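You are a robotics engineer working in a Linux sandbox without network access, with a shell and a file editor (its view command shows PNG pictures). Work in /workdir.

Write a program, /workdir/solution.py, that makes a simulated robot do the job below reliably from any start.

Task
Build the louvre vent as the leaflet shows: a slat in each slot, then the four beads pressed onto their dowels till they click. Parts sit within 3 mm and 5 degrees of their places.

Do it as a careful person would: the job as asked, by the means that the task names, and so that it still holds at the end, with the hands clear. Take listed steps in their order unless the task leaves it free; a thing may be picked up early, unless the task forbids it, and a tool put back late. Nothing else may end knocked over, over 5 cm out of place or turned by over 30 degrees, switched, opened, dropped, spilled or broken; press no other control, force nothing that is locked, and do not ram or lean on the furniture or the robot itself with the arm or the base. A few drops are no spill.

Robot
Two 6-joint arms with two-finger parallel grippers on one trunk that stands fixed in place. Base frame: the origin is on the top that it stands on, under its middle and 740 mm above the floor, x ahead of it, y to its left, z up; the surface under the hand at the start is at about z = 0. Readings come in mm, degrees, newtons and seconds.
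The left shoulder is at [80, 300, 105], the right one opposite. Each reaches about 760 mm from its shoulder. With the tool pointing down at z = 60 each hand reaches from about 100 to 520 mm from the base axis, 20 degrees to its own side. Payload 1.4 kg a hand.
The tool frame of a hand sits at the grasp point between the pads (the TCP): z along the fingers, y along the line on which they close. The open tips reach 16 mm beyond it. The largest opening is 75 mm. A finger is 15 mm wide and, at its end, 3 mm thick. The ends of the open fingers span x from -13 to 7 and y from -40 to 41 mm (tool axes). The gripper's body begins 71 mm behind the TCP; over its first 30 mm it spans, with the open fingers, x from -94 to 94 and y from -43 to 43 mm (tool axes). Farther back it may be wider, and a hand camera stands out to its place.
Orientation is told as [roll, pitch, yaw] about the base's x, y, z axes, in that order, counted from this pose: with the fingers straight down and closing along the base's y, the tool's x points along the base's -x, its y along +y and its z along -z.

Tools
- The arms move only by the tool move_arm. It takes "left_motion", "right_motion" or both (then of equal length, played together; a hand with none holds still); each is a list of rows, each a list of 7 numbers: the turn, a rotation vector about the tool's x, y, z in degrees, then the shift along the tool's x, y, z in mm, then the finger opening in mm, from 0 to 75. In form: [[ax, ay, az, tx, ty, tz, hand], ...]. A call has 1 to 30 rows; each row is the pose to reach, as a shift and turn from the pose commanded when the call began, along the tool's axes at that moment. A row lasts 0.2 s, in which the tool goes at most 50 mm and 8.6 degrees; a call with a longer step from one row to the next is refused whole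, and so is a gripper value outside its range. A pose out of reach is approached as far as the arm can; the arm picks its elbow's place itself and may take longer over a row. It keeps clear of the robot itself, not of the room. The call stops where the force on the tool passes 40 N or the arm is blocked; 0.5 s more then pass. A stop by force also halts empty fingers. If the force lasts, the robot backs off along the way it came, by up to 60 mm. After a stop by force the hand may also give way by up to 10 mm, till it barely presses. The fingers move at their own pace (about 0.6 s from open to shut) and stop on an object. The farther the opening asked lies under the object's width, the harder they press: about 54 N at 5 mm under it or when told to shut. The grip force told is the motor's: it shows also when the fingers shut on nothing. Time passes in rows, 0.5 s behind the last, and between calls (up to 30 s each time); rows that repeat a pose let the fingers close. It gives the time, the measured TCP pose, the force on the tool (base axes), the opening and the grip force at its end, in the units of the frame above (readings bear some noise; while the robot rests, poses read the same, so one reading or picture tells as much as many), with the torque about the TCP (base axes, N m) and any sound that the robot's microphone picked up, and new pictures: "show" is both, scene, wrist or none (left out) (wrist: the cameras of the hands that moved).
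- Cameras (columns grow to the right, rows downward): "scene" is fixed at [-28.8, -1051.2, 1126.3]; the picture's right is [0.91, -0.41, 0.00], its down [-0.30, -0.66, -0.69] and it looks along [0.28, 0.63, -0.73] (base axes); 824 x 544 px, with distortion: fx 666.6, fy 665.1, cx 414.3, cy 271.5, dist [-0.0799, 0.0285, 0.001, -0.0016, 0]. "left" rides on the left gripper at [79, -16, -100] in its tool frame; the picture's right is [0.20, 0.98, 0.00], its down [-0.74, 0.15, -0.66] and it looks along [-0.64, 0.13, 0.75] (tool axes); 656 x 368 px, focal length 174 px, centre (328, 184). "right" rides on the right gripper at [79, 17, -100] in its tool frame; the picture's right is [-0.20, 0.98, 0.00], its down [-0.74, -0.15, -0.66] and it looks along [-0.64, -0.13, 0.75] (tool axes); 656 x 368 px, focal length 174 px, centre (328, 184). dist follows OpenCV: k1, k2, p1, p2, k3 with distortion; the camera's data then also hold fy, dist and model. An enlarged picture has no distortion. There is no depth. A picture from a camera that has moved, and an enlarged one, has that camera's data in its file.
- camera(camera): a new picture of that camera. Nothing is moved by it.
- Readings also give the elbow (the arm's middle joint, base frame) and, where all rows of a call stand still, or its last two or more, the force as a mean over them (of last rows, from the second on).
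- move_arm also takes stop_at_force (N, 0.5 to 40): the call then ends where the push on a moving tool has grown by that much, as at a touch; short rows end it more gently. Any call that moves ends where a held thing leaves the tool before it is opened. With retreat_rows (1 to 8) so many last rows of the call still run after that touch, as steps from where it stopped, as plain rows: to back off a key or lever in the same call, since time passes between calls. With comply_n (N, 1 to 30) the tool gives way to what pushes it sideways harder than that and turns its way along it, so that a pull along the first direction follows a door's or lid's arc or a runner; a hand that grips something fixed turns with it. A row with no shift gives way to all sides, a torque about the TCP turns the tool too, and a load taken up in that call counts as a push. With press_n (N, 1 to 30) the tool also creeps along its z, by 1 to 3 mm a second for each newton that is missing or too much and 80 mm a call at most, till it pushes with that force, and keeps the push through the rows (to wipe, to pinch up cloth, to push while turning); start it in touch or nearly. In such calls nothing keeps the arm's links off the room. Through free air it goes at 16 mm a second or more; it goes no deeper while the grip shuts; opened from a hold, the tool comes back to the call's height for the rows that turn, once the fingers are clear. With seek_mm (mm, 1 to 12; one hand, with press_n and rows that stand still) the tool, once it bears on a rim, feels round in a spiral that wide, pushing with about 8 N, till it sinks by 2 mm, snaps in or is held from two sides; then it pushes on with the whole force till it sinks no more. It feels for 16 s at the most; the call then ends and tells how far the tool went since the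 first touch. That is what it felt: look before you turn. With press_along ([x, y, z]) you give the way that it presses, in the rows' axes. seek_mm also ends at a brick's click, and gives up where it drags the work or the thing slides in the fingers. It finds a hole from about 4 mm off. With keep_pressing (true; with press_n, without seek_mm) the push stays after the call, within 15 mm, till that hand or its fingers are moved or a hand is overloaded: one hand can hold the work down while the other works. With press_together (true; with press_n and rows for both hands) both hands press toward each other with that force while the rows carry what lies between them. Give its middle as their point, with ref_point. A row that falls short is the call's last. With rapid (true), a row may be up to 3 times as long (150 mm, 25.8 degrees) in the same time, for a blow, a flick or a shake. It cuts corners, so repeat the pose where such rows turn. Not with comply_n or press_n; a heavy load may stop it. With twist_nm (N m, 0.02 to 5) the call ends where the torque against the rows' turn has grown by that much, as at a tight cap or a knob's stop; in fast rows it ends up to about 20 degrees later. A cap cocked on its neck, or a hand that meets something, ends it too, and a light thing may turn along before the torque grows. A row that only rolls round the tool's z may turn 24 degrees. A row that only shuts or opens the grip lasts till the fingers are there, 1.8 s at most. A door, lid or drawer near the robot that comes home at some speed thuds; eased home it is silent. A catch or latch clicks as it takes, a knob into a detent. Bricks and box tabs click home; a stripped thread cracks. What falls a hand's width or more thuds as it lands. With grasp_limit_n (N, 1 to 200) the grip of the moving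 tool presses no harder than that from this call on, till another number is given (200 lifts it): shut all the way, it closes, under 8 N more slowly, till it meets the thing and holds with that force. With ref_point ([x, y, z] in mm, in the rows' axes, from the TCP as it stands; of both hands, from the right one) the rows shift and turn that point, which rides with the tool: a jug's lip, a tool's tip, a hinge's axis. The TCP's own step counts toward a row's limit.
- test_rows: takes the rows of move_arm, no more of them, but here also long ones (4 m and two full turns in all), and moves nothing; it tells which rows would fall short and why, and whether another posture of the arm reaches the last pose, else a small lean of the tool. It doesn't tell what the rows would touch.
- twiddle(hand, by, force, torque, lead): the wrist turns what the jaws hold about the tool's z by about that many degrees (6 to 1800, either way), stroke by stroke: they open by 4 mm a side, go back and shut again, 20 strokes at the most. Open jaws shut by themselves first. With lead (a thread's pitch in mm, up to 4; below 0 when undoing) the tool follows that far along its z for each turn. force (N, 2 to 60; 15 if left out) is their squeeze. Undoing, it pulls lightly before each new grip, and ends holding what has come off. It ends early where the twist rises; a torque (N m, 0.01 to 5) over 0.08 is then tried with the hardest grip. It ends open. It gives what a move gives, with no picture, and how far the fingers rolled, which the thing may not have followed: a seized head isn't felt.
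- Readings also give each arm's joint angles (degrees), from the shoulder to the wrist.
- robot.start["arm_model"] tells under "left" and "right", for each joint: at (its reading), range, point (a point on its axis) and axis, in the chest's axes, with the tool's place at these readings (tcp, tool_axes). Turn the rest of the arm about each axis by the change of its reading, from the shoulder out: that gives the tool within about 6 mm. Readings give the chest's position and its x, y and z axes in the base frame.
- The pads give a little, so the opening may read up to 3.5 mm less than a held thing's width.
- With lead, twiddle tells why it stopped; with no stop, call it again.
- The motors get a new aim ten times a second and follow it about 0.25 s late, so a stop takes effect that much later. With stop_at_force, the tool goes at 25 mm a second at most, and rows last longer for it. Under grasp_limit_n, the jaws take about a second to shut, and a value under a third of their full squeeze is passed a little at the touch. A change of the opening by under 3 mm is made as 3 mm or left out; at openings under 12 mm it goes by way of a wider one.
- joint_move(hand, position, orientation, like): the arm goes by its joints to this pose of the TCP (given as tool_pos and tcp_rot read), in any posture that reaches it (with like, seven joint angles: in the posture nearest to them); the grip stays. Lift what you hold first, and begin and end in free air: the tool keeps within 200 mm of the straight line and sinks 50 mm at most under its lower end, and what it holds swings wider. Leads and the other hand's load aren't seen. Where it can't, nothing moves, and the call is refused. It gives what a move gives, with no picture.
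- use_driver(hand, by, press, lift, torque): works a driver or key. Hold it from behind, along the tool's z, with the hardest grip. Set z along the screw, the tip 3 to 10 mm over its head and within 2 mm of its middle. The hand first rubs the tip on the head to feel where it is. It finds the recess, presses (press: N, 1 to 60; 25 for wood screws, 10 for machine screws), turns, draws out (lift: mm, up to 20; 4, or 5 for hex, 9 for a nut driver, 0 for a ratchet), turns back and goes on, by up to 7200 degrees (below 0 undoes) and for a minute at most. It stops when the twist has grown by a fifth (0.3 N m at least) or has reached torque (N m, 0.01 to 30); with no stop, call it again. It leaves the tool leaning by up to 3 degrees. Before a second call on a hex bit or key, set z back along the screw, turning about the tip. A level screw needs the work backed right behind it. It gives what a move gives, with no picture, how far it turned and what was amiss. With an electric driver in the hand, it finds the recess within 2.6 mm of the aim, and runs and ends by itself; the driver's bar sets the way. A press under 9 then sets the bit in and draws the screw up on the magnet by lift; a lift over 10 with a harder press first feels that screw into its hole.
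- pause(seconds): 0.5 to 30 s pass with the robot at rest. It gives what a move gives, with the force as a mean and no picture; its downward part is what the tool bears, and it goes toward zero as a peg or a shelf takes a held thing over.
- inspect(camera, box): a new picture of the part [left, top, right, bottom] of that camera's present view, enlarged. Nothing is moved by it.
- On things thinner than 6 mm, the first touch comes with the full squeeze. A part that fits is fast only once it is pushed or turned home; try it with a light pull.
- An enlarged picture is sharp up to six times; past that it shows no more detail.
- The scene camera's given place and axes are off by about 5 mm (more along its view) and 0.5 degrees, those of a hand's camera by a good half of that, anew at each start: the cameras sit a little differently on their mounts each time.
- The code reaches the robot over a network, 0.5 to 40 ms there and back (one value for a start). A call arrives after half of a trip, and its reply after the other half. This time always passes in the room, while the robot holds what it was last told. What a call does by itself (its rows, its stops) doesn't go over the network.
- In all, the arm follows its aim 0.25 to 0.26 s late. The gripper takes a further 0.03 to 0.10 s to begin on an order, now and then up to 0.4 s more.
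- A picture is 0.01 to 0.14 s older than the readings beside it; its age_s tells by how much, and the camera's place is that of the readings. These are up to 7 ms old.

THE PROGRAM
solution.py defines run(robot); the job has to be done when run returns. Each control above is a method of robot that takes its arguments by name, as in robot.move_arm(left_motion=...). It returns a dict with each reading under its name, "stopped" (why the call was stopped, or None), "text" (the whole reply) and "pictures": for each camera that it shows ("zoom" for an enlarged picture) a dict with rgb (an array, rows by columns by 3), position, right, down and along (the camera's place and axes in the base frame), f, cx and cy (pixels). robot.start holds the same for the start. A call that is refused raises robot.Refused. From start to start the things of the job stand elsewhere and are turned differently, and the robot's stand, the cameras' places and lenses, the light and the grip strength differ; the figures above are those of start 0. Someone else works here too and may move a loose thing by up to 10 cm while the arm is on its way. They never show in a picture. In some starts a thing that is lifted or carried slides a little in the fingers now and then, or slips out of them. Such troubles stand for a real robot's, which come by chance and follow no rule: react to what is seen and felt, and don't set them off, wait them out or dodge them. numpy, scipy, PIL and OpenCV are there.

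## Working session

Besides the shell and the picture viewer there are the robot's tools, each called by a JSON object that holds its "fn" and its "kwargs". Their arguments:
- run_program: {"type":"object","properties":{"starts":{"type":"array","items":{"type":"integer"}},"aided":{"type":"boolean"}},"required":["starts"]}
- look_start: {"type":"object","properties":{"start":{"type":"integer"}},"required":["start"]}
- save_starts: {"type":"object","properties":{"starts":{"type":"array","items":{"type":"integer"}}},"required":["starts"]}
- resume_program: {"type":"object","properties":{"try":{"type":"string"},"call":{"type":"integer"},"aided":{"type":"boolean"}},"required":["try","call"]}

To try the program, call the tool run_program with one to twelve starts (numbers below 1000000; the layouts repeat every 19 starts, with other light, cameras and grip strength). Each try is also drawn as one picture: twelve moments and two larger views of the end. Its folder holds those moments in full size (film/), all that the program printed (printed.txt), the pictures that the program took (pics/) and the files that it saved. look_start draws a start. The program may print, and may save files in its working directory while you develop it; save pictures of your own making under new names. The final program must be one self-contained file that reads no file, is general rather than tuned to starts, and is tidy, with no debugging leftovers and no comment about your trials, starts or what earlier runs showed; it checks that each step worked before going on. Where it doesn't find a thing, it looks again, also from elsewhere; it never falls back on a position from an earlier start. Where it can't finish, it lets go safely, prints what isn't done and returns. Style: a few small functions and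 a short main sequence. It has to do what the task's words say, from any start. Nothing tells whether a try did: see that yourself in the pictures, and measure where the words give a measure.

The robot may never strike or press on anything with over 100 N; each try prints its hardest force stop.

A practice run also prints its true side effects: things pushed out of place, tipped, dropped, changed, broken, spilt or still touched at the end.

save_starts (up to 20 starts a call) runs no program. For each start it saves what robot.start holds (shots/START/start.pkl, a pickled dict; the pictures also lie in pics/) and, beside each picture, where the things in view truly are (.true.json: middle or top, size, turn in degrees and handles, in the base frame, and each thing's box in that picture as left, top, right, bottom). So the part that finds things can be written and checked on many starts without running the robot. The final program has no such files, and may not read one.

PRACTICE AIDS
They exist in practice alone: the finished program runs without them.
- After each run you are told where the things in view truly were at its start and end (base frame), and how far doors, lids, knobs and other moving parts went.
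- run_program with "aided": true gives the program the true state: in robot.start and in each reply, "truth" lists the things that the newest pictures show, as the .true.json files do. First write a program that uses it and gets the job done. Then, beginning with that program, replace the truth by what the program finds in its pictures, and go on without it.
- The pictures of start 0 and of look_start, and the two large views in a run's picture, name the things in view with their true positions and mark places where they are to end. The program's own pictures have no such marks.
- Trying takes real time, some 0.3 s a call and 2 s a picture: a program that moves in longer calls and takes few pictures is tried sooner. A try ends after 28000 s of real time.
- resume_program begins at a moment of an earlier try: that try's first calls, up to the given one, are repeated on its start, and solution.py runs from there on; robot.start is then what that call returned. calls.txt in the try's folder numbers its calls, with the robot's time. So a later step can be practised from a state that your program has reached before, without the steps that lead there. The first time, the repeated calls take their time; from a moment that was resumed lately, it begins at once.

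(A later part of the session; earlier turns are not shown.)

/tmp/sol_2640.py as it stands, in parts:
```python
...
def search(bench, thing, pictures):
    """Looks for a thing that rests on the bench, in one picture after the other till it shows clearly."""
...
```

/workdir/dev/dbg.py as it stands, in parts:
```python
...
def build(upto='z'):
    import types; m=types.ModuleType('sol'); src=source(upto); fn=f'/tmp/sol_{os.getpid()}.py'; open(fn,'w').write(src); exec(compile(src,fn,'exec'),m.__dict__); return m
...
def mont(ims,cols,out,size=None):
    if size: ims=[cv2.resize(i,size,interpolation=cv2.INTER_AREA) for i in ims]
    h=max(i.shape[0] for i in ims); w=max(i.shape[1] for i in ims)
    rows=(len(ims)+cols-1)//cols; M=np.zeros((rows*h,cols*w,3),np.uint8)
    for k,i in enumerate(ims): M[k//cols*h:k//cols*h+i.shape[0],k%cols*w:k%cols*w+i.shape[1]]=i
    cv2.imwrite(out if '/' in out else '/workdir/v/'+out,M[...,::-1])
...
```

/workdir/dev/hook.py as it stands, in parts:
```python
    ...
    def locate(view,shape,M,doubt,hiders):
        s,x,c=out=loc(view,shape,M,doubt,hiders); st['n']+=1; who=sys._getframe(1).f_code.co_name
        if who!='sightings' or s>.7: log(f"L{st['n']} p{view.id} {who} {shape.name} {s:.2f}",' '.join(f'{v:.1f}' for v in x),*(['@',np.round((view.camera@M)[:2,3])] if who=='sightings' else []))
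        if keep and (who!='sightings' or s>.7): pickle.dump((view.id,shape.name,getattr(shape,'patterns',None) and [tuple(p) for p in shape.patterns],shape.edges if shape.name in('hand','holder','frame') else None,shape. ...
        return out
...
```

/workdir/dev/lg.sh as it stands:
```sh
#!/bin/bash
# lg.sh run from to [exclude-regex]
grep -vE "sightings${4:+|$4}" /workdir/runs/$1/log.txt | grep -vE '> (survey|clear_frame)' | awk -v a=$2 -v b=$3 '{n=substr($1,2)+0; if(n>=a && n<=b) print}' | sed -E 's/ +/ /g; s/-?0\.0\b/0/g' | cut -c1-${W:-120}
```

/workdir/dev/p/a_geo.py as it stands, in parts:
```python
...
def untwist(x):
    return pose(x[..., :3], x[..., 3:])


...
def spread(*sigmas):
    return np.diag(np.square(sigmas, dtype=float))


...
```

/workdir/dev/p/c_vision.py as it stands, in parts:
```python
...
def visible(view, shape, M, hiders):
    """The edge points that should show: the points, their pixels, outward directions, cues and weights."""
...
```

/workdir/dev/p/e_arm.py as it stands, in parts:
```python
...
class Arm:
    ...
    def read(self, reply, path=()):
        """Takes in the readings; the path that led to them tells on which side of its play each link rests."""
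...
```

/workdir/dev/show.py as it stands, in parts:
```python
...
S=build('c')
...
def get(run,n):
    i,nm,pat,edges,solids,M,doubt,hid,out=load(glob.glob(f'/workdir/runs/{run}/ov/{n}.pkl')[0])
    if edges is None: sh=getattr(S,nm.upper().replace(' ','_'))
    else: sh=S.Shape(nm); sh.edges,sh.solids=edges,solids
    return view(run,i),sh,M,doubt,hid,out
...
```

View /workdir/v/a.png

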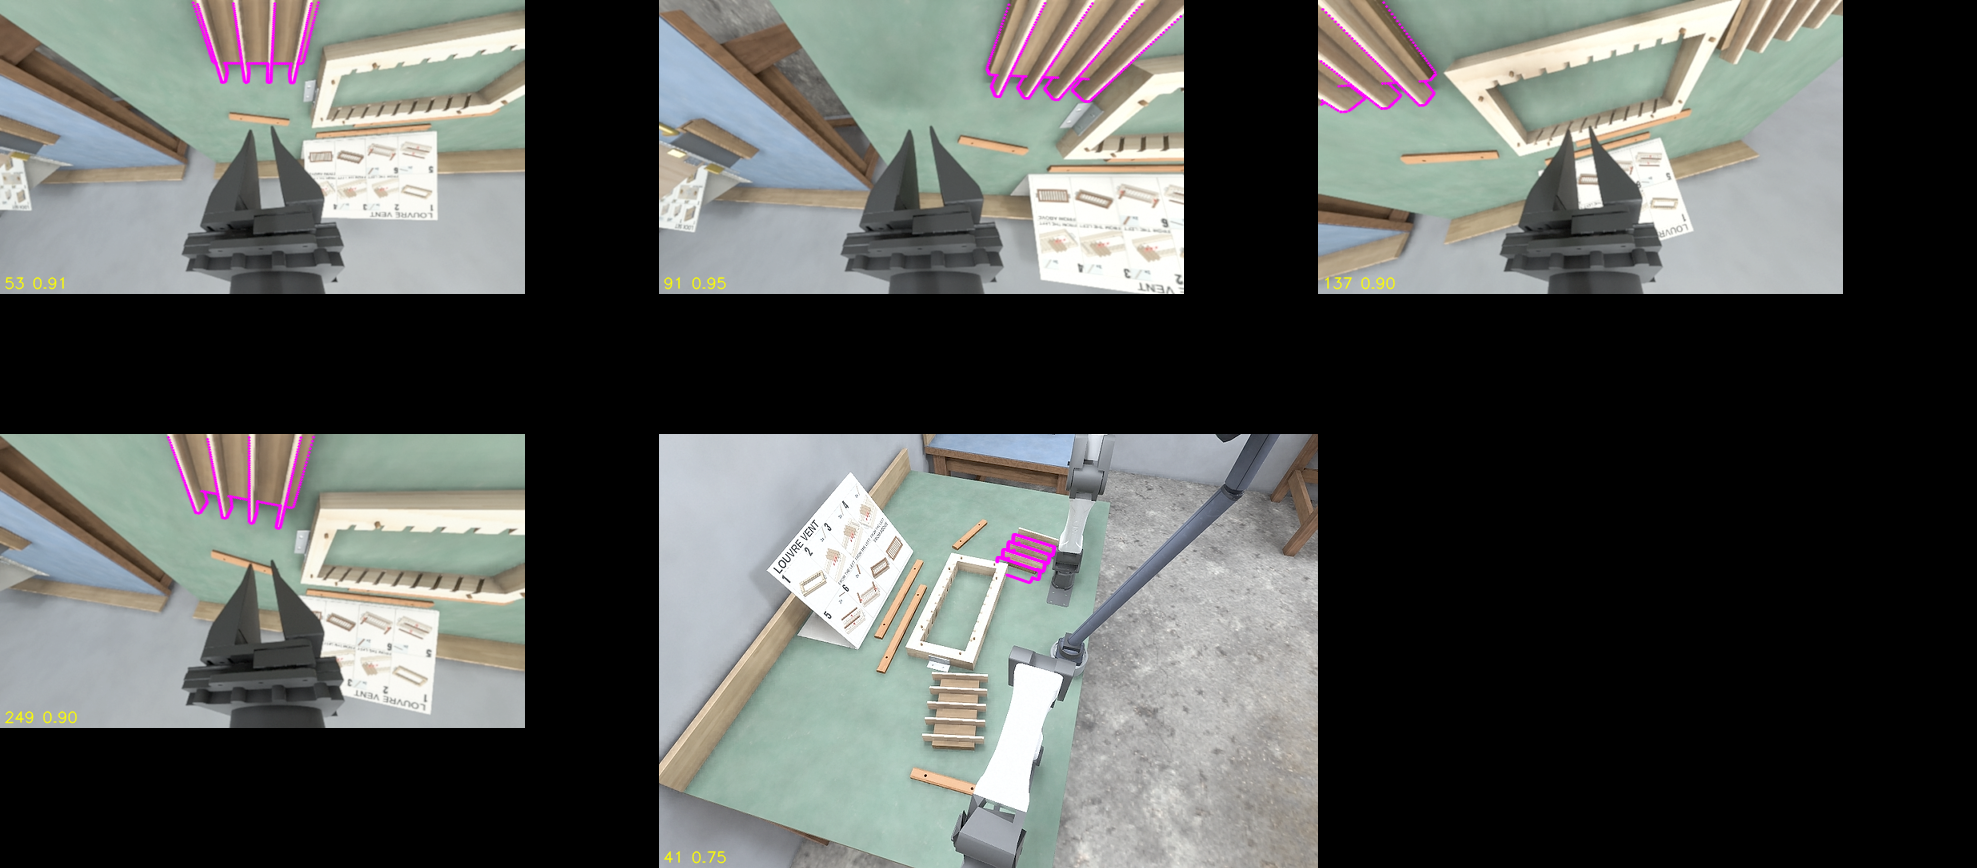

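```bash
cd /workdir/dev; W=110 ./lg.sh 021_start11 462 522 'see frame' | grep -v "> slot_in"; echo; W=110 ./lg.sh 021_start14 318 470 'see frame|overview' | grep -v "> slot_in"
```

```text
c462 L972 p139 see_load slat 0.75 0.1 0 0.1 -0.3 0 -0.1
c462 L973 p139 see_load slat 0.79 -0.7 -0.1 0 -0.1 2.0 0.1
c462 > hand_over left seat slat@[344, -64, 20] t1016
c462 = plan_meeting [300, 0, 210, 0, 127, 127] [0, 0, 21, 0, 0, -180]
c465 L974 p140 see_load slat 0.75 0.2 0.1 0.1 -0.1 0 -0.1
c465 L975 p140 see_load slat 0.75 0 0.1 0.1 0 0.6 0
c468 L976 p141 see slat 0.83 -1.3 -1.1 -0.6 1.4 0.1 0.2
c470 L977 p142 see slat 0.88 -1.6 -0.4 -0.5 -0.2 -0.4 0.1
c480 L978 p143 see_load slat 0.90 1.0 0 -0.2 0.3 0.2 0
c480 > offer right seat slat@[344, -64, 20] t1066
c483 L979 p144 see_load slat 0.58 -0.1 0.2 -0.1 0.2 0.1 -0.1
c483 L980 p144 see_load slat 0.57 -0.1 0.2 -0.1 0.2 0.5 -0.1
c483 L981 p144 see_load slat 0.84 -0.1 -0.1 -6.6 -0.4 -1.2 0
c483 = misfit [[0,0],[-1.0,-0.8],[-8.1,-5.8]]
c485 = misfit [[1.4,1.4],[-1.0,-1.6],[0.5,0.9]]
c487 = misfit [[0.4,0.4],[2.3,2.2],[-0.3,-0.5]]
c489 = misfit [[0.5,0.5],[0.9,0.9],[0.5,0.4]]
c500 L986 p148 see_load slat 0.44 0 0 0 -0.1 0 0.1
c500 L987 p148 see_load slat 0.76 -2.2 0.1 0 0.2 6.7 0
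c500 L988 p148 see_load slat 0.85 4.4 0.2 2.9 0.4 4.1 -0.1
c500 = misfit [[-4.2,-5.1],[0.1,0.2],[7.1,-6.8]]
c501 !! TROUBLE offer the slat didn't go in
c501 PRINT Trying again: the slat didn't go in
c501 > offer right seat slat@[344, -64, 20] t1101
c503 L990 p149 see_load slat 0.54 0 0.1 -0.1 0 -0.1 -0.2
c503 L991 p149 see_load slat 0.82 2.2 -0.1 0 -0.2 -6.7 0
c503 L992 p149 see_load slat 0.82 2.5 -0.1 -0.8 -0.2 -5.6 0
c503 = misfit [[3.8,3.1],[-0.9,-1.1],[-7.2,5.9]]
c505 = misfit [[1.5,1.5],[0.9,0.9],[0.6,0.8]]
c507 = misfit [[1.2,1.2],[0.2,0.3],[0.1,0.2]]
c509 = misfit [[0.9,0.9],[0,0.4],[0,0.1]]
c520 L997 p153 see_load slat 0.44 0 0 0 0 0 0
c520 L998 p153 see_load slat 0.77 -2.1 0.1 0 0.2 6.4 0
c520 L999 p153 see_load slat 0.85 3.9 0.2 3.1 0.5 3.6 -0.1
c520 = misfit [[-3.9,-4.7],[-0.2,0.2],[7.0,-6.3]]
c521 !! TROUBLE offer the slat didn't go in
c521 PRINT Trying again: the slat didn't go in
c521 > offer right seat slat@[344, -64, 20] t1127

c323 L472 p94 see_load slat 0.88 0.3 0.1 0.1 -0.1 0 -0.1
c323 > hand_over left seat slat@[343, -14, 20] t644
c323 = plan_meeting [300, 0, 210, -90, 0, 0] [-15, 0, 21, 0, 0, 0]
c326 L473 p95 see_load slat 0.87 0.1 -0.1 0.1 -0.2 0.1 -0.1
c329 L474 p96 see slat 0.87 1.4 0.6 0.5 -1.1 0.5 0.2
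c331 L475 p97 see slat 0.85 0.1 0 -0.1 0.2 0.2 0.1
c340 L476 p98 see_load slat 0.84 -0.7 0.2 -0.1 0 -0.2 0.1
c340 > offer right seat slat@[343, -14, 20] t677
c343 L477 p99 see_load slat 0.55 0 0.1 -0.1 0.1 0 -0.1
c343 L478 p99 see_load slat 0.55 0 0.1 -0.1 0.1 0.2 -0.1
c343 L479 p99 see_load slat 0.64 0.4 0 -3.4 -0.2 -1.0 0
c343 = misfit [[-0.1,-0.1],[-0.5,-0.9],[-0.1,-0.2]]
c345 = misfit [[-0.9,-0.9],[-0.7,-0.7],[0.2,-0.3]]
c347 = misfit [[0.1,0.1],[0.1,0.3],[-0.4,-0.3]]
c349 = misfit [[0.6,0.6],[-0.5,-0.5],[-0.5,-0.6]]
c360 L484 p103 see_load slat 0.28 0 0.2 -0.1 0.2 0 -0.1
c360 L485 p103 see_load slat 0.61 2.9 0.2 3.6 0.2 -13.5 -0.1
c360 L486 p103 see_load slat 0.77 1.5 0.1 -6.4 0 -3.3 0
c360 = misfit [[-0.5,-0.6],[1.4,2.3],[-4.1,1.0]]
c362 > drive_home right slat@[342, -18, 28] seat slat@[343, -14, 20] 0 t704
c364 L489 p104 see slat 0.25 0 -0.1 2.8 0.2 -0.6 -0.1
c364 !! TROUBLE drive_home the slat is not in its seat
c364 PRINT Trying again: the slat is not in its seat
c422 > take seat slat@[343, -14, 20] t817
c422 = plan_pick left holder@[341, 339, 0] slat@[308, 416, 28] [0, 0, 21, 0, 180, 0]
c424 L555 p130 see holder 0.92 -0.7 -0.1 0 -0.1 0.1 0
c424 = plan_pick left holder@[341, 339, 0] slat@[307, 416, 28] [1, 0, 21, 0, -170, 0]
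c427 L556 p131 see holder 0.95 1.0 -0.1 -0.1 0 -0.1 -0.1
c433 L557 p132 see_load slat 0.89 -1.1 0 -0.1 -0.3 0.2 -0.2
c433 > hand_over left seat slat@[343, -14, 20] t829
c433 = plan_meeting [240, 0, 210, -90, 0, 0] [0, 0, 21, 0, 0, -180]
c436 L558 p133 see_load slat 0.88 0 0 0 0 0 0
c439 L559 p134 see slat 0.75 -0.2 -0.6 0.7 0.6 -0.2 0
c441 L560 p135 see slat 0.58 0.7 -0.1 0.1 0 0 0
c450 L561 p136 see_load slat 0.81 -0.2 -0.3 0.2 0.1 0 0.1
c450 > offer right seat slat@[343, -14, 20] t861
c453 L562 p137 see_load slat 0.67 -0.2 0 0 0.1 0.1 0
c453 L563 p137 see_load slat 0.69 -0.2 0.1 0 0 0.7 0
c453 L564 p137 see_load slat 0.76 -1.1 0 -0.3 0 -0.4 0
c453 = misfit [[-0.3,-0.3],[-0.6,-0.9],[0,-0.3]]
c455 = misfit [[0.7,0.7],[3.5,4.6],[-0.4,0.5]]
c457 = misfit [[2.0,2.0],[3.5,4.9],[-0.2,1.2]]
c459 = misfit [[1.6,1.6],[4.6,4.7],[0.2,0.8]]
c461 = misfit [[1.4,1.4],[4.5,4.7],[-0.2,0.2]]
c463 = misfit [[1.3,1.3],[4.5,4.6],[0,0.3]]
c465 = misfit [[0.9,0.9],[4.3,5.1],[-0.3,0.1]]
c466 !! TROUBLE offer the slat didn't go in
c466 PRINT Trying again: the slat didn't go in
c466 > offer right seat slat@[343, -14, 20] t882
c468 L572 p144 see_load slat 0.65 0.2 0.1 0 0.1 0 0
c468 L573 p144 see_load slat 0.66 0.2 0.1 0 0.1 -0.2 0
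c468 L574 p144 see_load slat 0.64 -17.4 0 -3.7 -0.1 6.8 -0.1
c468 = misfit [[0.3,0.3],[-0.4,-0.5],[0,0.1]]
c470 = misfit [[-0.3,-0.3],[0.5,0.7],[0.4,0.3]]
```

```bash
cd /workdir/dev; K=1.3 C="(120,0,550,300)" python3 show.py 021_start14 p98 p99 p102 p103 p104 p137
```

```text
(no output)
```

View /workdir/v/a.png

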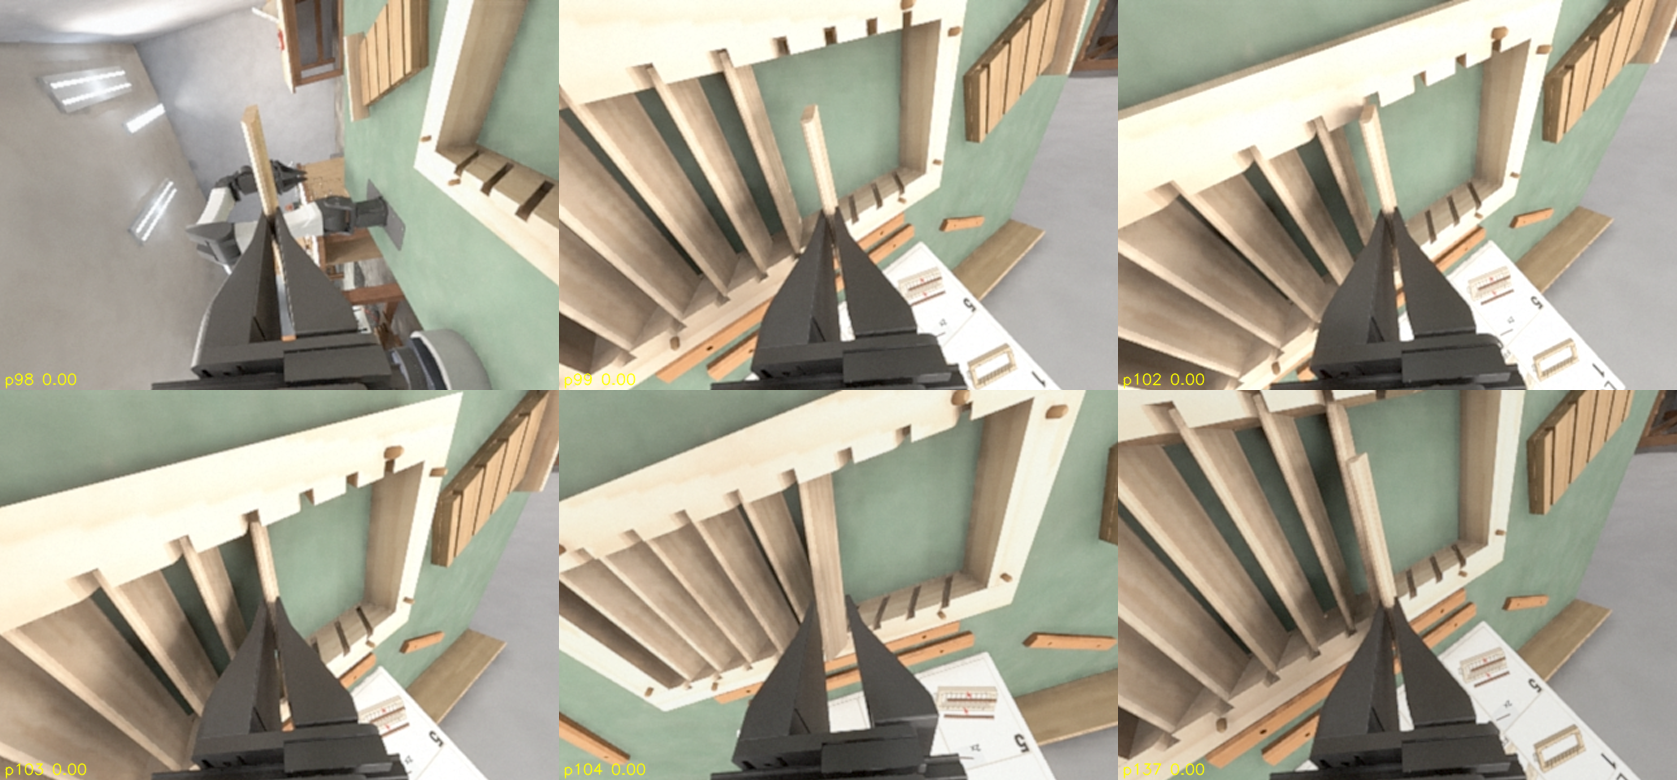

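```bash
cd /workdir/dev; python3 - <<'E'
from show import *
ims=[]
for run,ns in (('021_start11',(978,979,981)),('021_start13',(383,384,386)),('021_start14',(476,477))):
    for n in ns:
        v,sh,M,doubt,hid,(s,x,c)=get(run,n); k=7
        im=cv2.resize(v.rgb.astype('u1'),None,fx=k,fy=k,interpolation=cv2.INTER_CUBIC)
        for u in S.visible(v,sh,M@S.untwist(x),hid)[1]: cv2.circle(im,(int(u[0]*k*16-8),int(u[1]*k*16-8)),20,(255,0,255),-1,cv2.LINE_AA,4)
        ims.append(im[55*k:170*k,298*k:342*k])
mont(ims[:6],6,'a.png')
E
```

```text
(no output)
```

View /workdir/v/a.png

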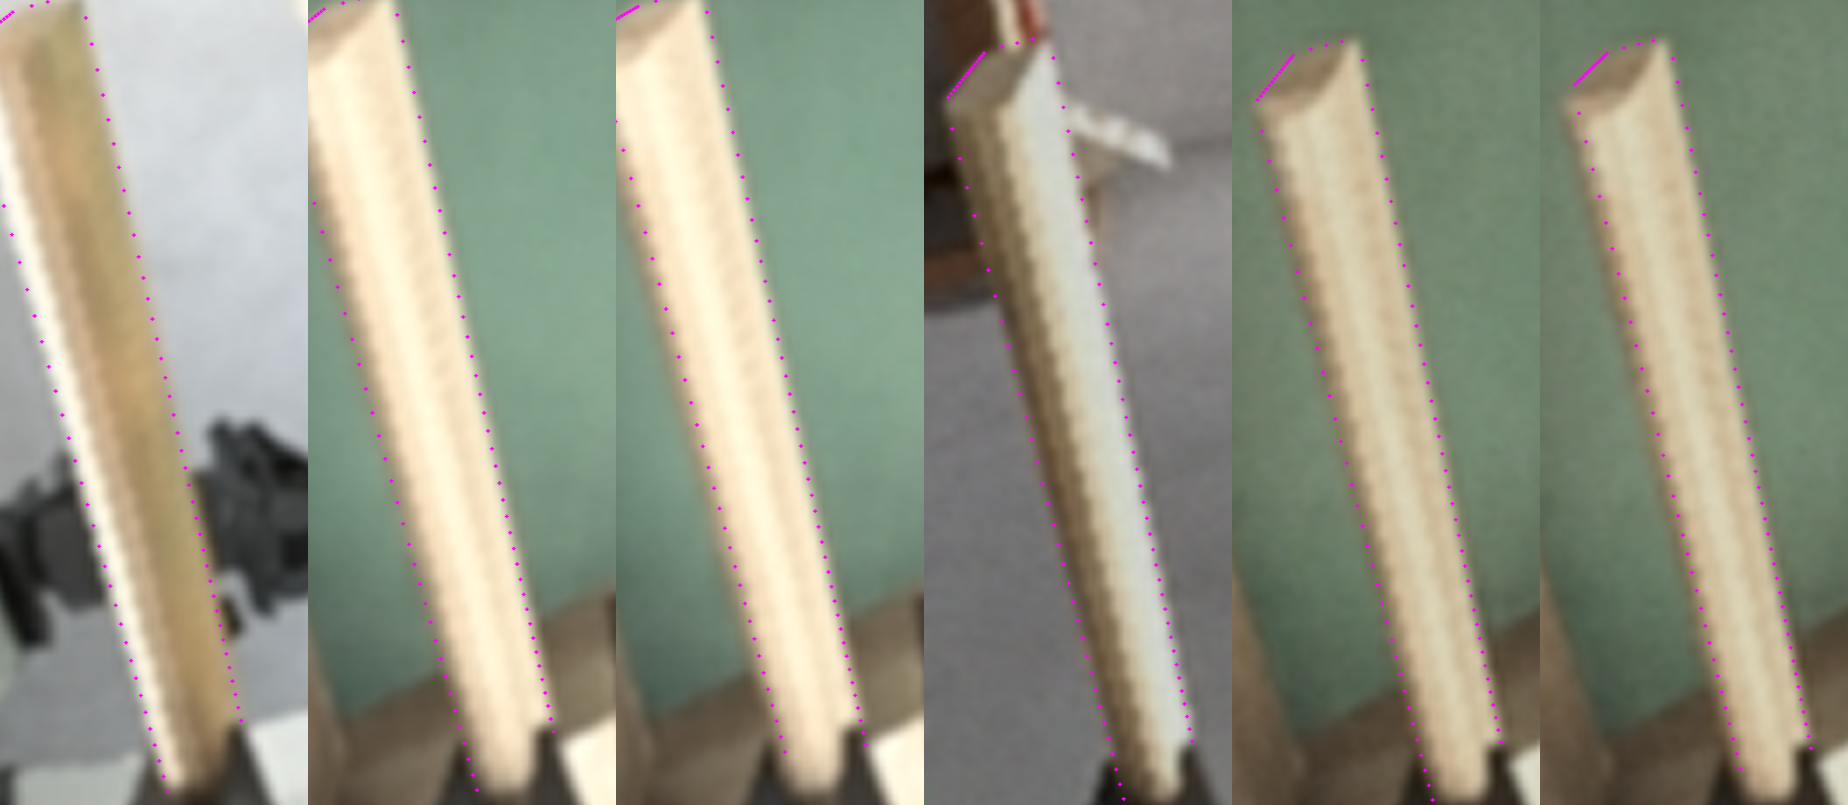

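```bash
cd /workdir/dev; cat > t12.py <<'E'
import os; os.environ['OMP_NUM_THREADS']='1'
from show import *
import show,re,collections
cv2.setNumThreads(1)
S=build(); show.S=S
def recs(runs):
    for run in runs:
        L=open(f'/workdir/runs/{run}/log.txt').read().split('\n'); ctx=''; done=set(); clean=True
        for l in L:
            m=re.search(r'> (\w+)',l)
            if m: ctx=m[1]
            if ctx=='take': clean=True
            m=re.match(r'c(\d+) +L(\d+) p(\d+) see_load slat (\S+)',l)
            if m and m[3] not in done:
                done.add(m[3])
                if clean: yield run,ctx,m[1],m[2]
            if m and abs(np.array(l.split()[-6:],float)).max()>2.5 and 0: clean=False
            if 'TROUBLE' in l: clean=False
def trio(v,sh,M,doubt,hid):
    piv=np.linalg.lstsq(doubt[3:,3:],doubt[3:,:3],rcond=None)[0].T
    own=np.block([[np.eye(3),piv],[np.zeros((3,3)),np.eye(3)]])
    return [S.locate(v,sh,M,own@S.spread(sl,.3,sl,.6,sw,.3)@own.T,hid)[:2] for sl,sw in ((.6,.6),(6,8))]
if __name__=='__main__':
    runs=sorted(os.path.basename(d) for d in glob.glob('/workdir/runs/02[01]*'))
    R=[r for r in recs(runs) if r[1]=='offer']
    data=[get(r[0],r[3]) for r in R]
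    for cue in eval(sys.argv[1]):
        sh=S.copy.copy(S.SLAT); sh.edges=sh.edges.copy(); sh.edges['cue']=cue; out=[]
        for r,(v,_,M,doubt,hid,_) in zip(R,data):
            (s0,x0),(s1,x1)=trio(v,sh,M,doubt,hid); out.append((s0,s1,x1[0],x1[2],x1[4]))
        o=np.array(out); print(cue,len(o),'tight',np.quantile(o[:,0],[0,.05,.25,.5]),'gain',np.quantile(o[:,1]-o[:,0],[.5,.75,.9,.95,1]),'z',np.quantile(o[:,3],[.05,.25,.5,.75,.95]),'piv',np.quantile(o[:,4],[.05,.5,.95]))
        print('   ',[(r[0][2:3]+r[0][9:],r[2],*np.round(k,1).tolist()[2:]) for r,k in zip(R,o) if k[1]-k[0]>.15],flush=True)
E
(python3 t12.py "[(1,1.5,0),(.35,2.5,0)]" > /tmp/a1 & python3 t12.py "[(0,2.5,1),(.15,2.5,1)]" > /tmp/a2; wait); cat /tmp/a1 /tmp/a2
```

```text
(1, 1.5, 0) 101 tight [0.35 0.53 0.67 0.77] gain [0.05 0.12 0.26 0.3  0.48] z [-5.87 -3.28 -2.29 -1.21  0.85] piv [-1.81 -0.18  1.16]
    [('01', '157', -0.0, -4.7, -1.0), ('01', '201', -0.1, -4.2, -1.3), ('010', '209', 2.9, -2.7, 0.4), ('03', '107', 0.0, -3.2, -0.2), ('03', '224', -0.4, -5.9, -1.8), ('08', '61', 0.2, -3.4, -1.0), ('08', '95', 0.0, -4.0, -1.2), ('08', '163', -1.4, -3.5, -1.2), ('111', '88', -1.9, -2.8, 0.1), ('111', '125', -1.1, 0.6, -1.5), ('111', '281', -0.0, -6.9, -0.4), ('111', '364', 3.2, -5.9, -2.0), ('111', '427', 2.7, -5.9, -1.6), ('111', '483', -0.1, -6.5, -1.0), ('111', '638', 0.2, -7.1, 0.5), ('113', '114', 0.1, -4.4, -1.7), ('113', '148', -0.0, -4.1, -1.7), ('113', '182', -0.2, -4.5, -0.5), ('113', '237', 0.4, -5.4, -1.5), ('114', '168', 0.0, -5.0, -2.4), ('114', '234', 0.4, -4.1, -1.4), ('114', '289', 4.1, -2.8, -1.8)]
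(0.35, 2.5, 0) 101 tight [0.45 0.58 0.78 0.83] gain [0.01 0.07 0.19 0.23 0.37] z [-4.68 -1.44 -0.62  0.51  1.6 ] piv [-1.15  0.22  1.33]
    [('01', '123', 0.1, -4.6, -1.0), ('01', '157', 0.0, -4.6, -1.2), ('010', '47', -2.2, -6.1, -0.2), ('010', '209', 2.8, -1.8, 0.6), ('03', '107', -0.1, -4.0, -0.4), ('03', '224', -0.7, -5.2, -2.4), ('08', '61', 0.3, -3.4, -1.1), ('08', '95', 0.0, -3.8, -1.3), ('08', '163', -1.3, -3.7, -0.8), ('111', '125', -1.6, 0.3, 0.0), ('111', '364', 3.2, -1.3, 0.3), ('111', '427', 2.6, -0.6, 0.2), ('114', '289', 3.9, -1.1, -0.3)]
(0, 2.5, 1) 101 tight [0.36 0.49 0.67 0.79] gain [0.01 0.04 0.15 0.17 0.24] z [-1.83 -0.87 -0.37  0.83  1.72] piv [-0.41  0.35  1.39]
    [('01', '239', -1.5, -0.6, -0.2), ('010', '47', -2.2, -1.4, 0.3), ('010', '121', -2.6, -0.9, -0.1), ('010', '209', 2.8, -1.6, 0.5), ('111', '88', -2.2, 1.9, 0.4), ('111', '125', -1.2, -0.4, 0.2), ('111', '364', 3.1, -0.9, 0.3), ('111', '427', 2.6, -0.5, 0.2), ('114', '289', 3.8, -0.8, -0.4), ('14', '62', -1.7, 0.9, 0.3), ('19', '114', -1.7, 0.4, 0.4)]
(0.15, 2.5, 1) 101 tight [0.36 0.51 0.68 0.81] gain [0.01 0.05 0.16 0.18 0.36] z [-2.41 -1.28 -0.51  0.41  1.55] piv [-0.53  0.26  1.38]
    [('01', '239', -1.5, -1.1, -0.2), ('010', '47', -2.2, -1.2, 0.3), ('010', '121', -2.5, -2.4, -0.2), ('010', '209', 2.9, -1.9, 0.5), ('03', '224', -0.8, -4.3, -2.9), ('08', '129', 0.1, -3.6, -1.1), ('111', '88', -2.1, 1.4, 0.4), ('111', '125', -1.4, -0.8, 0.9), ('111', '364', 3.2, -1.5, 0.3), ('111', '427', 2.6, -0.8, 0.2), ('114', '289', 3.9, -1.3, -0.4), ('14', '62', -1.7, 0.3, 0.3)]
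```

```bash
cd /workdir/dev; sed -i "s/if r\[1\]=='offer'\]/if r[1]==sys.argv[2]]/" t12.py; (for c in take hand_over; do echo $c; python3 t12.py "[(1,1.5,0),(0,2.5,1),(0.1,2.5,0)]" $c; done > /tmp/a1 & (echo slot; python3 t12.py "[(1,1.5,0),(0,2.5,1),(0.1,2.5,0)]" slot_in; echo offer;  python3 t12.py "[(0.1,2.5,0)]" offer) > /tmp/a2; wait); cat /tmp/a1 /tmp/a2 | cut -c1-520
```

```text
take
(1, 1.5, 0) 103 tight [0.5  0.71 0.79 0.87] gain [0.01 0.08 0.13 0.14 0.23] z [-1.24 -0.12  0.54  1.24  1.99] piv [-0.25  0.45  0.88]
    [('01', '387', -1.2, -0.1, 0.6), ('08', '417', -1.1, 0.5, 0.2), ('112', '351', -1.3, 1.1, 0.5), ('114', '213', 1.5, 1.0, -0.1)]
(0, 2.5, 1) 103 tight [0.08 0.19 0.34 0.42] gain [0.05 0.17 0.24 0.31 0.52] z [-2.1   0.13  1.16  2.84  4.54] piv [-1.06  0.21  2.2 ]
    [('01', '236', 1.8, 3.1, 0.2), ('01', '387', -1.4, 0.9, 0.2), ('01', '441', -1.1, 3.9, 1.1), ('010', '45', -2.3, 1.7, 0.2), ('010', '119', -2.8, 0.4, 0.0), ('010', '304', -1.5, 1.2, 0.1), ('010', '416', -2.7, 5.9, -0.0), ('07', '147', -1.2, 4.8, 0.3), ('08', '161', -1.9, 4.3, 0.2), ('08', '361', -1.9, 0.0, 0.8), ('08', '417', -1.1, 3.6, 2.6), ('111', '123', -12.0, -2.4, 3.4), ('111', '242', -0.7, 1.5, 2.0), ('111', '462', -2.9, 2.1, 0.3), ('111', '922', -1.7, 1.9, 2.7), ('112', '150', -1.3, 3.4, 0.5), ('112', '
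(0.1, 2.5, 0) 103 tight [0.3  0.4  0.62 0.72] gain [0.04 0.14 0.2  0.32 0.49] z [-2.19 -0.18  0.81  1.81  4.1 ] piv [-0.57  0.19  2.52]
    [('01', '387', -1.3, 0.2, 0.0), ('01', '441', -1.1, 4.0, 1.1), ('010', '45', -2.3, 0.7, 0.2), ('010', '416', -2.7, 5.6, 0.0), ('07', '147', -1.2, 4.6, 0.2), ('08', '161', -1.9, 4.1, 0.2), ('08', '361', -1.9, -0.7, 0.5), ('08', '417', -1.1, 3.4, 2.6), ('111', '86', -2.3, 1.8, 0.3), ('111', '242', -0.7, 1.6, 2.1), ('111', '462', -2.9, 0.9, 0.2), ('111', '922', -1.9, 1.1, 3.1), ('112', '150', -1.3, 3.3, 0.6), ('113', '146', -0.3, 4.3, 2.0), ('114', '112', -0.6, 5.1, 0.4), ('114', '213', 1.4, 1.1, -0.4), ('13', '35
hand_over
(1, 1.5, 0) 114 tight [0.47 0.6  0.75 0.83] gain [0.02 0.07 0.17 0.18 0.25] z [-4.   -0.93  0.56  1.95  3.21] piv [-1.74 -0.32  1.64]
    [('010', '206', 3.0, 0.6, -0.5), ('010', '321', 2.1, 1.2, -0.8), ('010', '435', 1.3, -0.7, -0.2), ('05', '66', 1.6, 2.7, -1.6), ('05', '100', 1.6, -1.1, -1.4), ('08', '324', 1.5, -0.1, -1.2), ('111', '263', 0.7, 3.5, 3.8), ('111', '424', 2.7, -1.9, 0.4), ('111', '925', -1.1, 3.1, 0.5), ('111', '956', -1.3, 1.1, -0.1), ('114', '165', -1.5, 0.6, -1.1), ('114', '286', -4.0, 0.6, -0.6), ('14', '273', 1.8, -0.2, -1.2), ('15', '315', -2.0, 0.2, -3.0), ('15', '433', -1.4, 4.2, -2.3), ('19', '343', 1.8, -1.0, 0.2)]
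(0, 2.5, 1) 114 tight [0.05 0.25 0.37 0.48] gain [0.11 0.21 0.3  0.33 0.4 ] z [-7.05 -3.49  0.82  4.22  7.86] piv [-5.18 -0.1   3.77]
    [('01', '348', 1.2, 5.6, 1.8), ('01', '404', 0.8, 5.2, 2.0), ('010', '206', 3.1, 6.4, 0.4), ('010', '252', 0.1, -7.1, -1.7), ('010', '267', 1.0, 7.7, 3.8), ('010', '307', -1.3, -7.3, -1.9), ('010', '321', 2.2, 5.8, -0.1), ('010', '377', 0.6, 4.7, 3.9), ('010', '419', -2.5, -7.8, -0.8), ('05', '100', 1.4, -1.6, -1.2), ('05', '116', 0.2, -3.9, 1.3), ('05', '200', -2.1, -1.6, 0.0), ('05', '216', 2.5, -3.4, -6.0), ('07', '200', 0.0, 7.8, 0.2), ('07', '254', 0.8, 8.8, 0.7), ('07', '308', -0.1, 8.3, 0.9), ('07', '365
(0.1, 2.5, 0) 114 tight [0.12 0.39 0.53 0.61] gain [0.06 0.14 0.21 0.25 0.48] z [-6.71 -1.95  0.64  3.89  7.38] piv [-4.89 -0.06  2.16]
    [('01', '348', 1.2, 5.7, 1.8), ('010', '321', 2.2, 6.4, -0.1), ('05', '100', 1.4, -1.7, -1.2), ('05', '116', 0.2, -4.0, 1.3), ('05', '216', 4.7, -2.8, -6.3), ('07', '200', 0.1, 8.0, 0.2), ('08', '269', 1.1, 3.3, 1.4), ('08', '324', 1.6, 4.1, 1.5), ('08', '364', -1.9, 1.8, 0.6), ('08', '434', 0.5, 4.4, 0.6), ('111', '245', -2.1, -0.8, -5.2), ('111', '278', -0.2, -5.3, -1.8), ('111', '361', 3.3, 6.1, 1.7), ('111', '925', -1.4, 2.4, -0.4), ('111', '956', -1.4, -6.7, 1.5), ('114', '165', -1.5, 1.1, -0.1), ('114', '
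slot
(1, 1.5, 0) 100 tight [0.28 0.52 0.73 0.81] gain [0.   0.03 0.21 0.31 0.5 ] z [-1.14 -0.38  0.16  1.2   3.08] piv [-0.95  0.86  3.74]
    [('01', '218', -0.7, 2.9, 2.5), ('08', '78', 2.8, 2.8, 2.4), ('08', '112', -1.3, 3.2, 2.0), ('08', '180', -1.2, 3.6, 1.7), ('111', '298', -0.7, 1.3, 4.6), ('111', '381', 4.1, 3.1, 3.8), ('111', '444', -1.1, 3.1, 3.3), ('111', '500', -1.1, 3.4, 3.8), ('111', '657', 3.9, 3.1, 3.7), ('113', '131', -1.2, 2.5, 3.1), ('113', '165', -0.8, 2.5, 3.8), ('113', '199', -0.8, 3.1, 2.3), ('113', '256', -0.9, 2.8, 4.4), ('114', '360', 1.3, -6.3, -3.4)]
(0, 2.5, 1) 100 tight [0.32 0.4  0.48 0.8 ] gain [-0.01  0.17  0.37  0.39  0.43] z [-0.66  0.55  1.22  2.34  4.2 ] piv [-0.51  1.51  4.4 ]
    [('01', '174', -0.7, 2.3, 4.2), ('01', '218', 0.1, 3.9, 3.2), ('01', '256', -0.9, 3.2, 2.4), ('03', '126', -0.1, 4.1, 0.6), ('08', '78', -0.3, 3.5, 2.7), ('08', '112', 0.8, 3.8, 2.5), ('08', '180', -0.5, 4.2, 2.4), ('111', '105', -0.3, 4.9, 2.2), ('111', '298', 2.1, 3.4, 6.3), ('111', '381', -1.3, 3.8, 5.0), ('111', '444', 0.0, 3.7, 4.7), ('111', '500', -0.9, 5.1, 3.9), ('111', '657', -1.2, 4.1, 4.6), ('111', '907', -0.2, 2.8, 1.7), ('112', '241', -2.2, -0.3, 3.3), ('113', '97', 1.6, 1.4, 3.2), ('113', '131', 0
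(0.1, 2.5, 0) 100 tight [0.36 0.41 0.57 0.8 ] gain [0.   0.13 0.37 0.4  0.43] z [-0.68  0.48  1.1   2.11  4.18] piv [-0.62  1.42  4.35]
    [('01', '174', -1.3, 2.2, 4.1), ('01', '218', -0.7, 3.5, 3.4), ('01', '256', -1.1, 3.5, 2.1), ('03', '126', -0.1, 4.1, 0.4), ('08', '78', -0.3, 3.5, 2.5), ('08', '112', -1.5, 4.0, 2.2), ('08', '180', -0.4, 4.2, 2.3), ('111', '105', -0.3, 4.7, 2.0), ('111', '298', 1.9, 3.3, 6.2), ('111', '381', -1.3, 3.8, 5.0), ('111', '444', -0.0, 3.7, 4.7), ('111', '500', -1.0, 4.9, 4.0), ('111', '657', -1.3, 3.9, 4.7), ('111', '907', -0.2, 2.7, 1.6), ('112', '241', -2.2, -0.4, 3.3), ('113', '131', -2.3, 4.6, 4.1), ('113', '16
offer
(0.1, 2.5, 0) 101 tight [0.4  0.56 0.75 0.82] gain [0.01 0.07 0.16 0.19 0.45] z [-4.33 -0.96 -0.3   0.74  1.83] piv [-0.91  0.3   1.39]
    [('01', '123', 0.1, -4.0, -1.2), ('010', '47', -2.3, -5.8, -0.3), ('010', '121', -2.7, -4.3, -1.8), ('010', '155', -0.1, -5.5, -0.9), ('010', '209', 2.8, -1.6, 0.5), ('08', '95', -0.0, -3.0, -1.3), ('111', '88', -2.2, 1.9, 0.4), ('111', '125', -1.2, -0.4, 0.2), ('111', '364', 3.1, -0.9, 0.3), ('111', '427', 2.6, -0.5, 0.2), ('114', '289', 3.8, -0.8, -0.3)]
```

```bash
cd /workdir/dev; sed -i "s#runs/02\[01\]\*#runs/'+os.environ.get('R','02[01]')+'*#; s#^        print('   ',#        if os.environ.get('V'): print('   ',#" t12.py; (for c in take hand_over; do echo $c; python3 t12.py "[(.35,2.5,0),(.5,2.5,0)]" $c; done > /tmp/a1 & (echo offer; R=021 V=1 python3 t12.py "[(.35,2.5,0),(.5,2.5,0),(.7,2.5,0)]" offer) > /tmp/a2; wait); cat /tmp/a1 /tmp/a2 | cut -c1-420
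cat > t13.py <<'E'
from t12 import *
runs=sorted(os.path.basename(d) for d in glob.glob('/workdir/runs/02[01]*'))
R=[r for r in recs(runs) if r[1]=='slot_in']
R+=[('021_start14','real','360','484')]
for cue in eval(sys.argv[1]):
  sh=S.copy.copy(S.SLAT); sh.edges=sh.edges.copy(); sh.edges['cue']=cue
  for play in [(1.5,.6,.6,1.5,.8,1),(2,1,1,2,1.5,1.5)]:
    out=[]
    for r in R:
        v,_,M,doubt,hid,_=get(r[0],r[3])
        piv=np.linalg.lstsq(doubt[3:,3:],doubt[3:,:3],rcond=None)[0].T
        own=np.block([[np.eye(3),piv],[np.zeros((3,3)),np.eye(3)]])
        s,x,_=S.locate(v,sh,M,own@S.spread(*play)@own.T,hid); w=S.visible(v,sh,M@S.untwist(x),hid)[4].sum()
        out.append((s*(w+8)/w,r[0][2:3]+r[0][9:],r[2],int(w),x.round(1).tolist()))
    out.sort(); print(cue,play,np.median([o[0] for o in out]).round(2)); 
    for o in out[:6]: print('   %.2f'%o[0],*o[1:])
E
python3 t13.py "[(.4,2.5,0)]"
```

```text
take
(0.35, 2.5, 0) 103 tight [0.45 0.59 0.75 0.85] gain [0.01 0.12 0.17 0.21 0.27] z [-1.35 -0.26  0.56  1.68  2.89] piv [-0.32  0.23  2.43]
(0.5, 2.5, 0) 103 tight [0.48 0.65 0.77 0.87] gain [0.01 0.11 0.15 0.16 0.26] z [-1.17 -0.15  0.65  1.45  2.46] piv [-0.22  0.27  1.27]
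hand_over
(0.35, 2.5, 0) 114 tight [0.47 0.59 0.72 0.8 ] gain [0.03 0.07 0.17 0.21 0.31] z [-3.55 -0.69  0.52  2.05  2.9 ] piv [-2.31 -0.21  1.  ]
(0.5, 2.5, 0) 114 tight [0.47 0.62 0.74 0.82] gain [0.02 0.1  0.17 0.19 0.27] z [-3.47 -0.71  0.48  1.88  2.89] piv [-2.25 -0.13  1.2 ]
offer
(0.35, 2.5, 0) 63 tight [0.57 0.65 0.79 0.83] gain [0.01 0.03 0.1  0.17 0.23] z [-1.79 -0.64  0.2   1.04  1.69] piv [-0.41  0.29  1.13]
    [('111', '125', -1.3, -0.5, 0.4), ('111', '364', 3.2, -1.2, 0.3), ('111', '427', 2.6, -0.6, 0.2), ('114', '289', 3.9, -1.1, -0.3)]
(0.5, 2.5, 0) 63 tight [0.58 0.66 0.79 0.83] gain [0.   0.03 0.11 0.16 0.24] z [-2.01 -0.83  0.03  0.73  1.49] piv [-0.36  0.22  0.93]
    [('111', '125', -1.6, 0.4, -0.2), ('111', '364', 3.2, -1.4, 0.3), ('111', '427', 2.7, -0.8, 0.2), ('114', '289', 3.9, -1.3, -0.4)]
(0.7, 2.5, 0) 63 tight [0.58 0.65 0.79 0.83] gain [0.01 0.03 0.1  0.17 0.25] z [-2.2  -1.14 -0.19  0.39  1.37] piv [-0.55  0.15  0.76]
    [('111', '125', -1.3, 0.4, -0.7), ('111', '281', 0.4, -4.7, 2.8), ('111', '364', 3.2, -1.6, 0.3), ('111', '427', 2.7, -1.2, 0.3), ('114', '289', 4.0, -1.7, -0.4)]
(0.4, 2.5, 0) (1.5, 0.6, 0.6, 1.5, 0.8, 1) 0.97
   0.68 114 360 42 [0.1, 0.3, -0.1, -0.0, -0.1, -0.7]
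   0.68 114 360 42 [0.1, 0.3, -0.1, -0.0, -0.1, -0.8]
   0.79 03 241 69 [-0.3, -0.1, 0.0, 0.3, 0.1, 0.2]
   0.83 111 146 9 [-0.0, 0.2, -0.0, 0.4, 0.0, 0.1]
   0.83 13 308 39 [-0.0, 0.4, 0.1, 0.3, -0.0, 0.1]
   0.83 13 271 23 [-0.0, 0.2, 0.0, 0.3, 0.0, -0.1]
(0.4, 2.5, 0) (2, 1, 1, 2, 1.5, 1.5) 0.97
   0.80 03 241 69 [-0.3, -0.1, 0.1, 0.4, 0.2, 0.1]
   0.85 13 308 40 [-0.5, 0.4, 0.0, 0.2, -0.2, 0.1]
   0.86 111 146 9 [-0.0, 0.3, -0.0, 0.5, 0.0, 0.2]
   0.87 13 271 23 [-0.0, 0.4, 0.1, 0.2, -0.0, 0.1]
   0.87 15 281 36 [-0.0, 0.4, -0.1, -0.4, -0.0, 0.1]
   0.87 13 415 44 [0.0, 0.5, 0.1, 0.3, -0.0, 0.1]
```

```bash
cd /workdir/dev; python3 - <<'E'
import re,glob,numpy as np,json
np.set_printoptions(precision=1,suppress=True,linewidth=170)
out=[]
for f in sorted(glob.glob('/workdir/runs/02[01]*/log.txt')):
    ctx='';fits=[];stop=0
    for l in open(f):
        m=re.search(r'> (\w+)',l)
        if m: ctx=m[1]; fits=[]; stop=0
        if 'STOP' in l: stop=1
        m=re.search(r'see_load slat (\S+) (.*)',l)
        if m and ctx=='slot_in': fits.append((float(m[1]),np.array(m[2].split(),float)))
        m=re.search(r'c(\d+) += misfit (.*)',l)
        if m and fits:
            k=max(range(len(fits)),key=lambda i:fits[i][0]-(0,.17,.255)[i]); M=np.array(json.loads(m[2]))
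            out.append((M[2].mean()-fits[k][1][2],f[16:26],m[1],stop,M[1].round(1).tolist())); fits=[]
out.sort(); h=np.array([o[0] for o in out]); print(len(h),np.quantile(h,[0,.1,.5,.9]))
for o in out[-8:]: print('%.1f'%o[0],*o[1:])
print(sum(o[3] for o in out))
E
grep -n "c35[0-9] \|c360 " ../runs/021_start14/log.txt | cut -c1-140; sed -n 350,360p ../runs/021_start14/calls.txt | cut -c1-200
```

```text
121 [-2.8 -0.9 -0.1  1.6]
3.4 1_start11/ 697 0 [3.7, 1.6]
4.9 1_start14/ 360 0 [1.4, 2.3]
8.5 1_start14/ 515 0 [2.7, 1.7]
15.3 1_start14/ 591 1 [1.7, 0.8]
16.5 1_start14/ 539 1 [2.0, 1.2]
18.7 1_start14/ 491 1 [2.2, 1.0]
20.6 0_start3/l 241 1 [8.7, 6.9]
24.0 1_start14/ 565 1 [1.7, 7.5]
5
284:c360    L484 p103 see_load slat 0.28 0.0 0.2 -0.1 0.2 -0.0 -0.1
285:c360    L485 p103 see_load slat 0.61 2.9 0.2 3.6 0.2 -13.5 -0.1
286:c360    L486 p103 see_load slat 0.77 1.5 0.1 -6.4 -0.0 -3.3 -0.0
287:c360    L487 p103 see frame 0.93 -0.9 0.8 -1.6 -0.2 0.1 0.0
288:c360    = misfit [[-0.5,-0.6],[1.4,2.3],[-4.1,1.0]]
350 734.0 s move_arm
351 734.7 s move_arm
352 735.4 s move_arm
353 736.3 s move_arm
354 737.2 s move_arm
355 738.5 s move_arm
356 739.7 s move_arm
357 740.8 s move_arm
358 741.7 s move_arm
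359 743.4 s move_arm
360 743.5 s inspect
```

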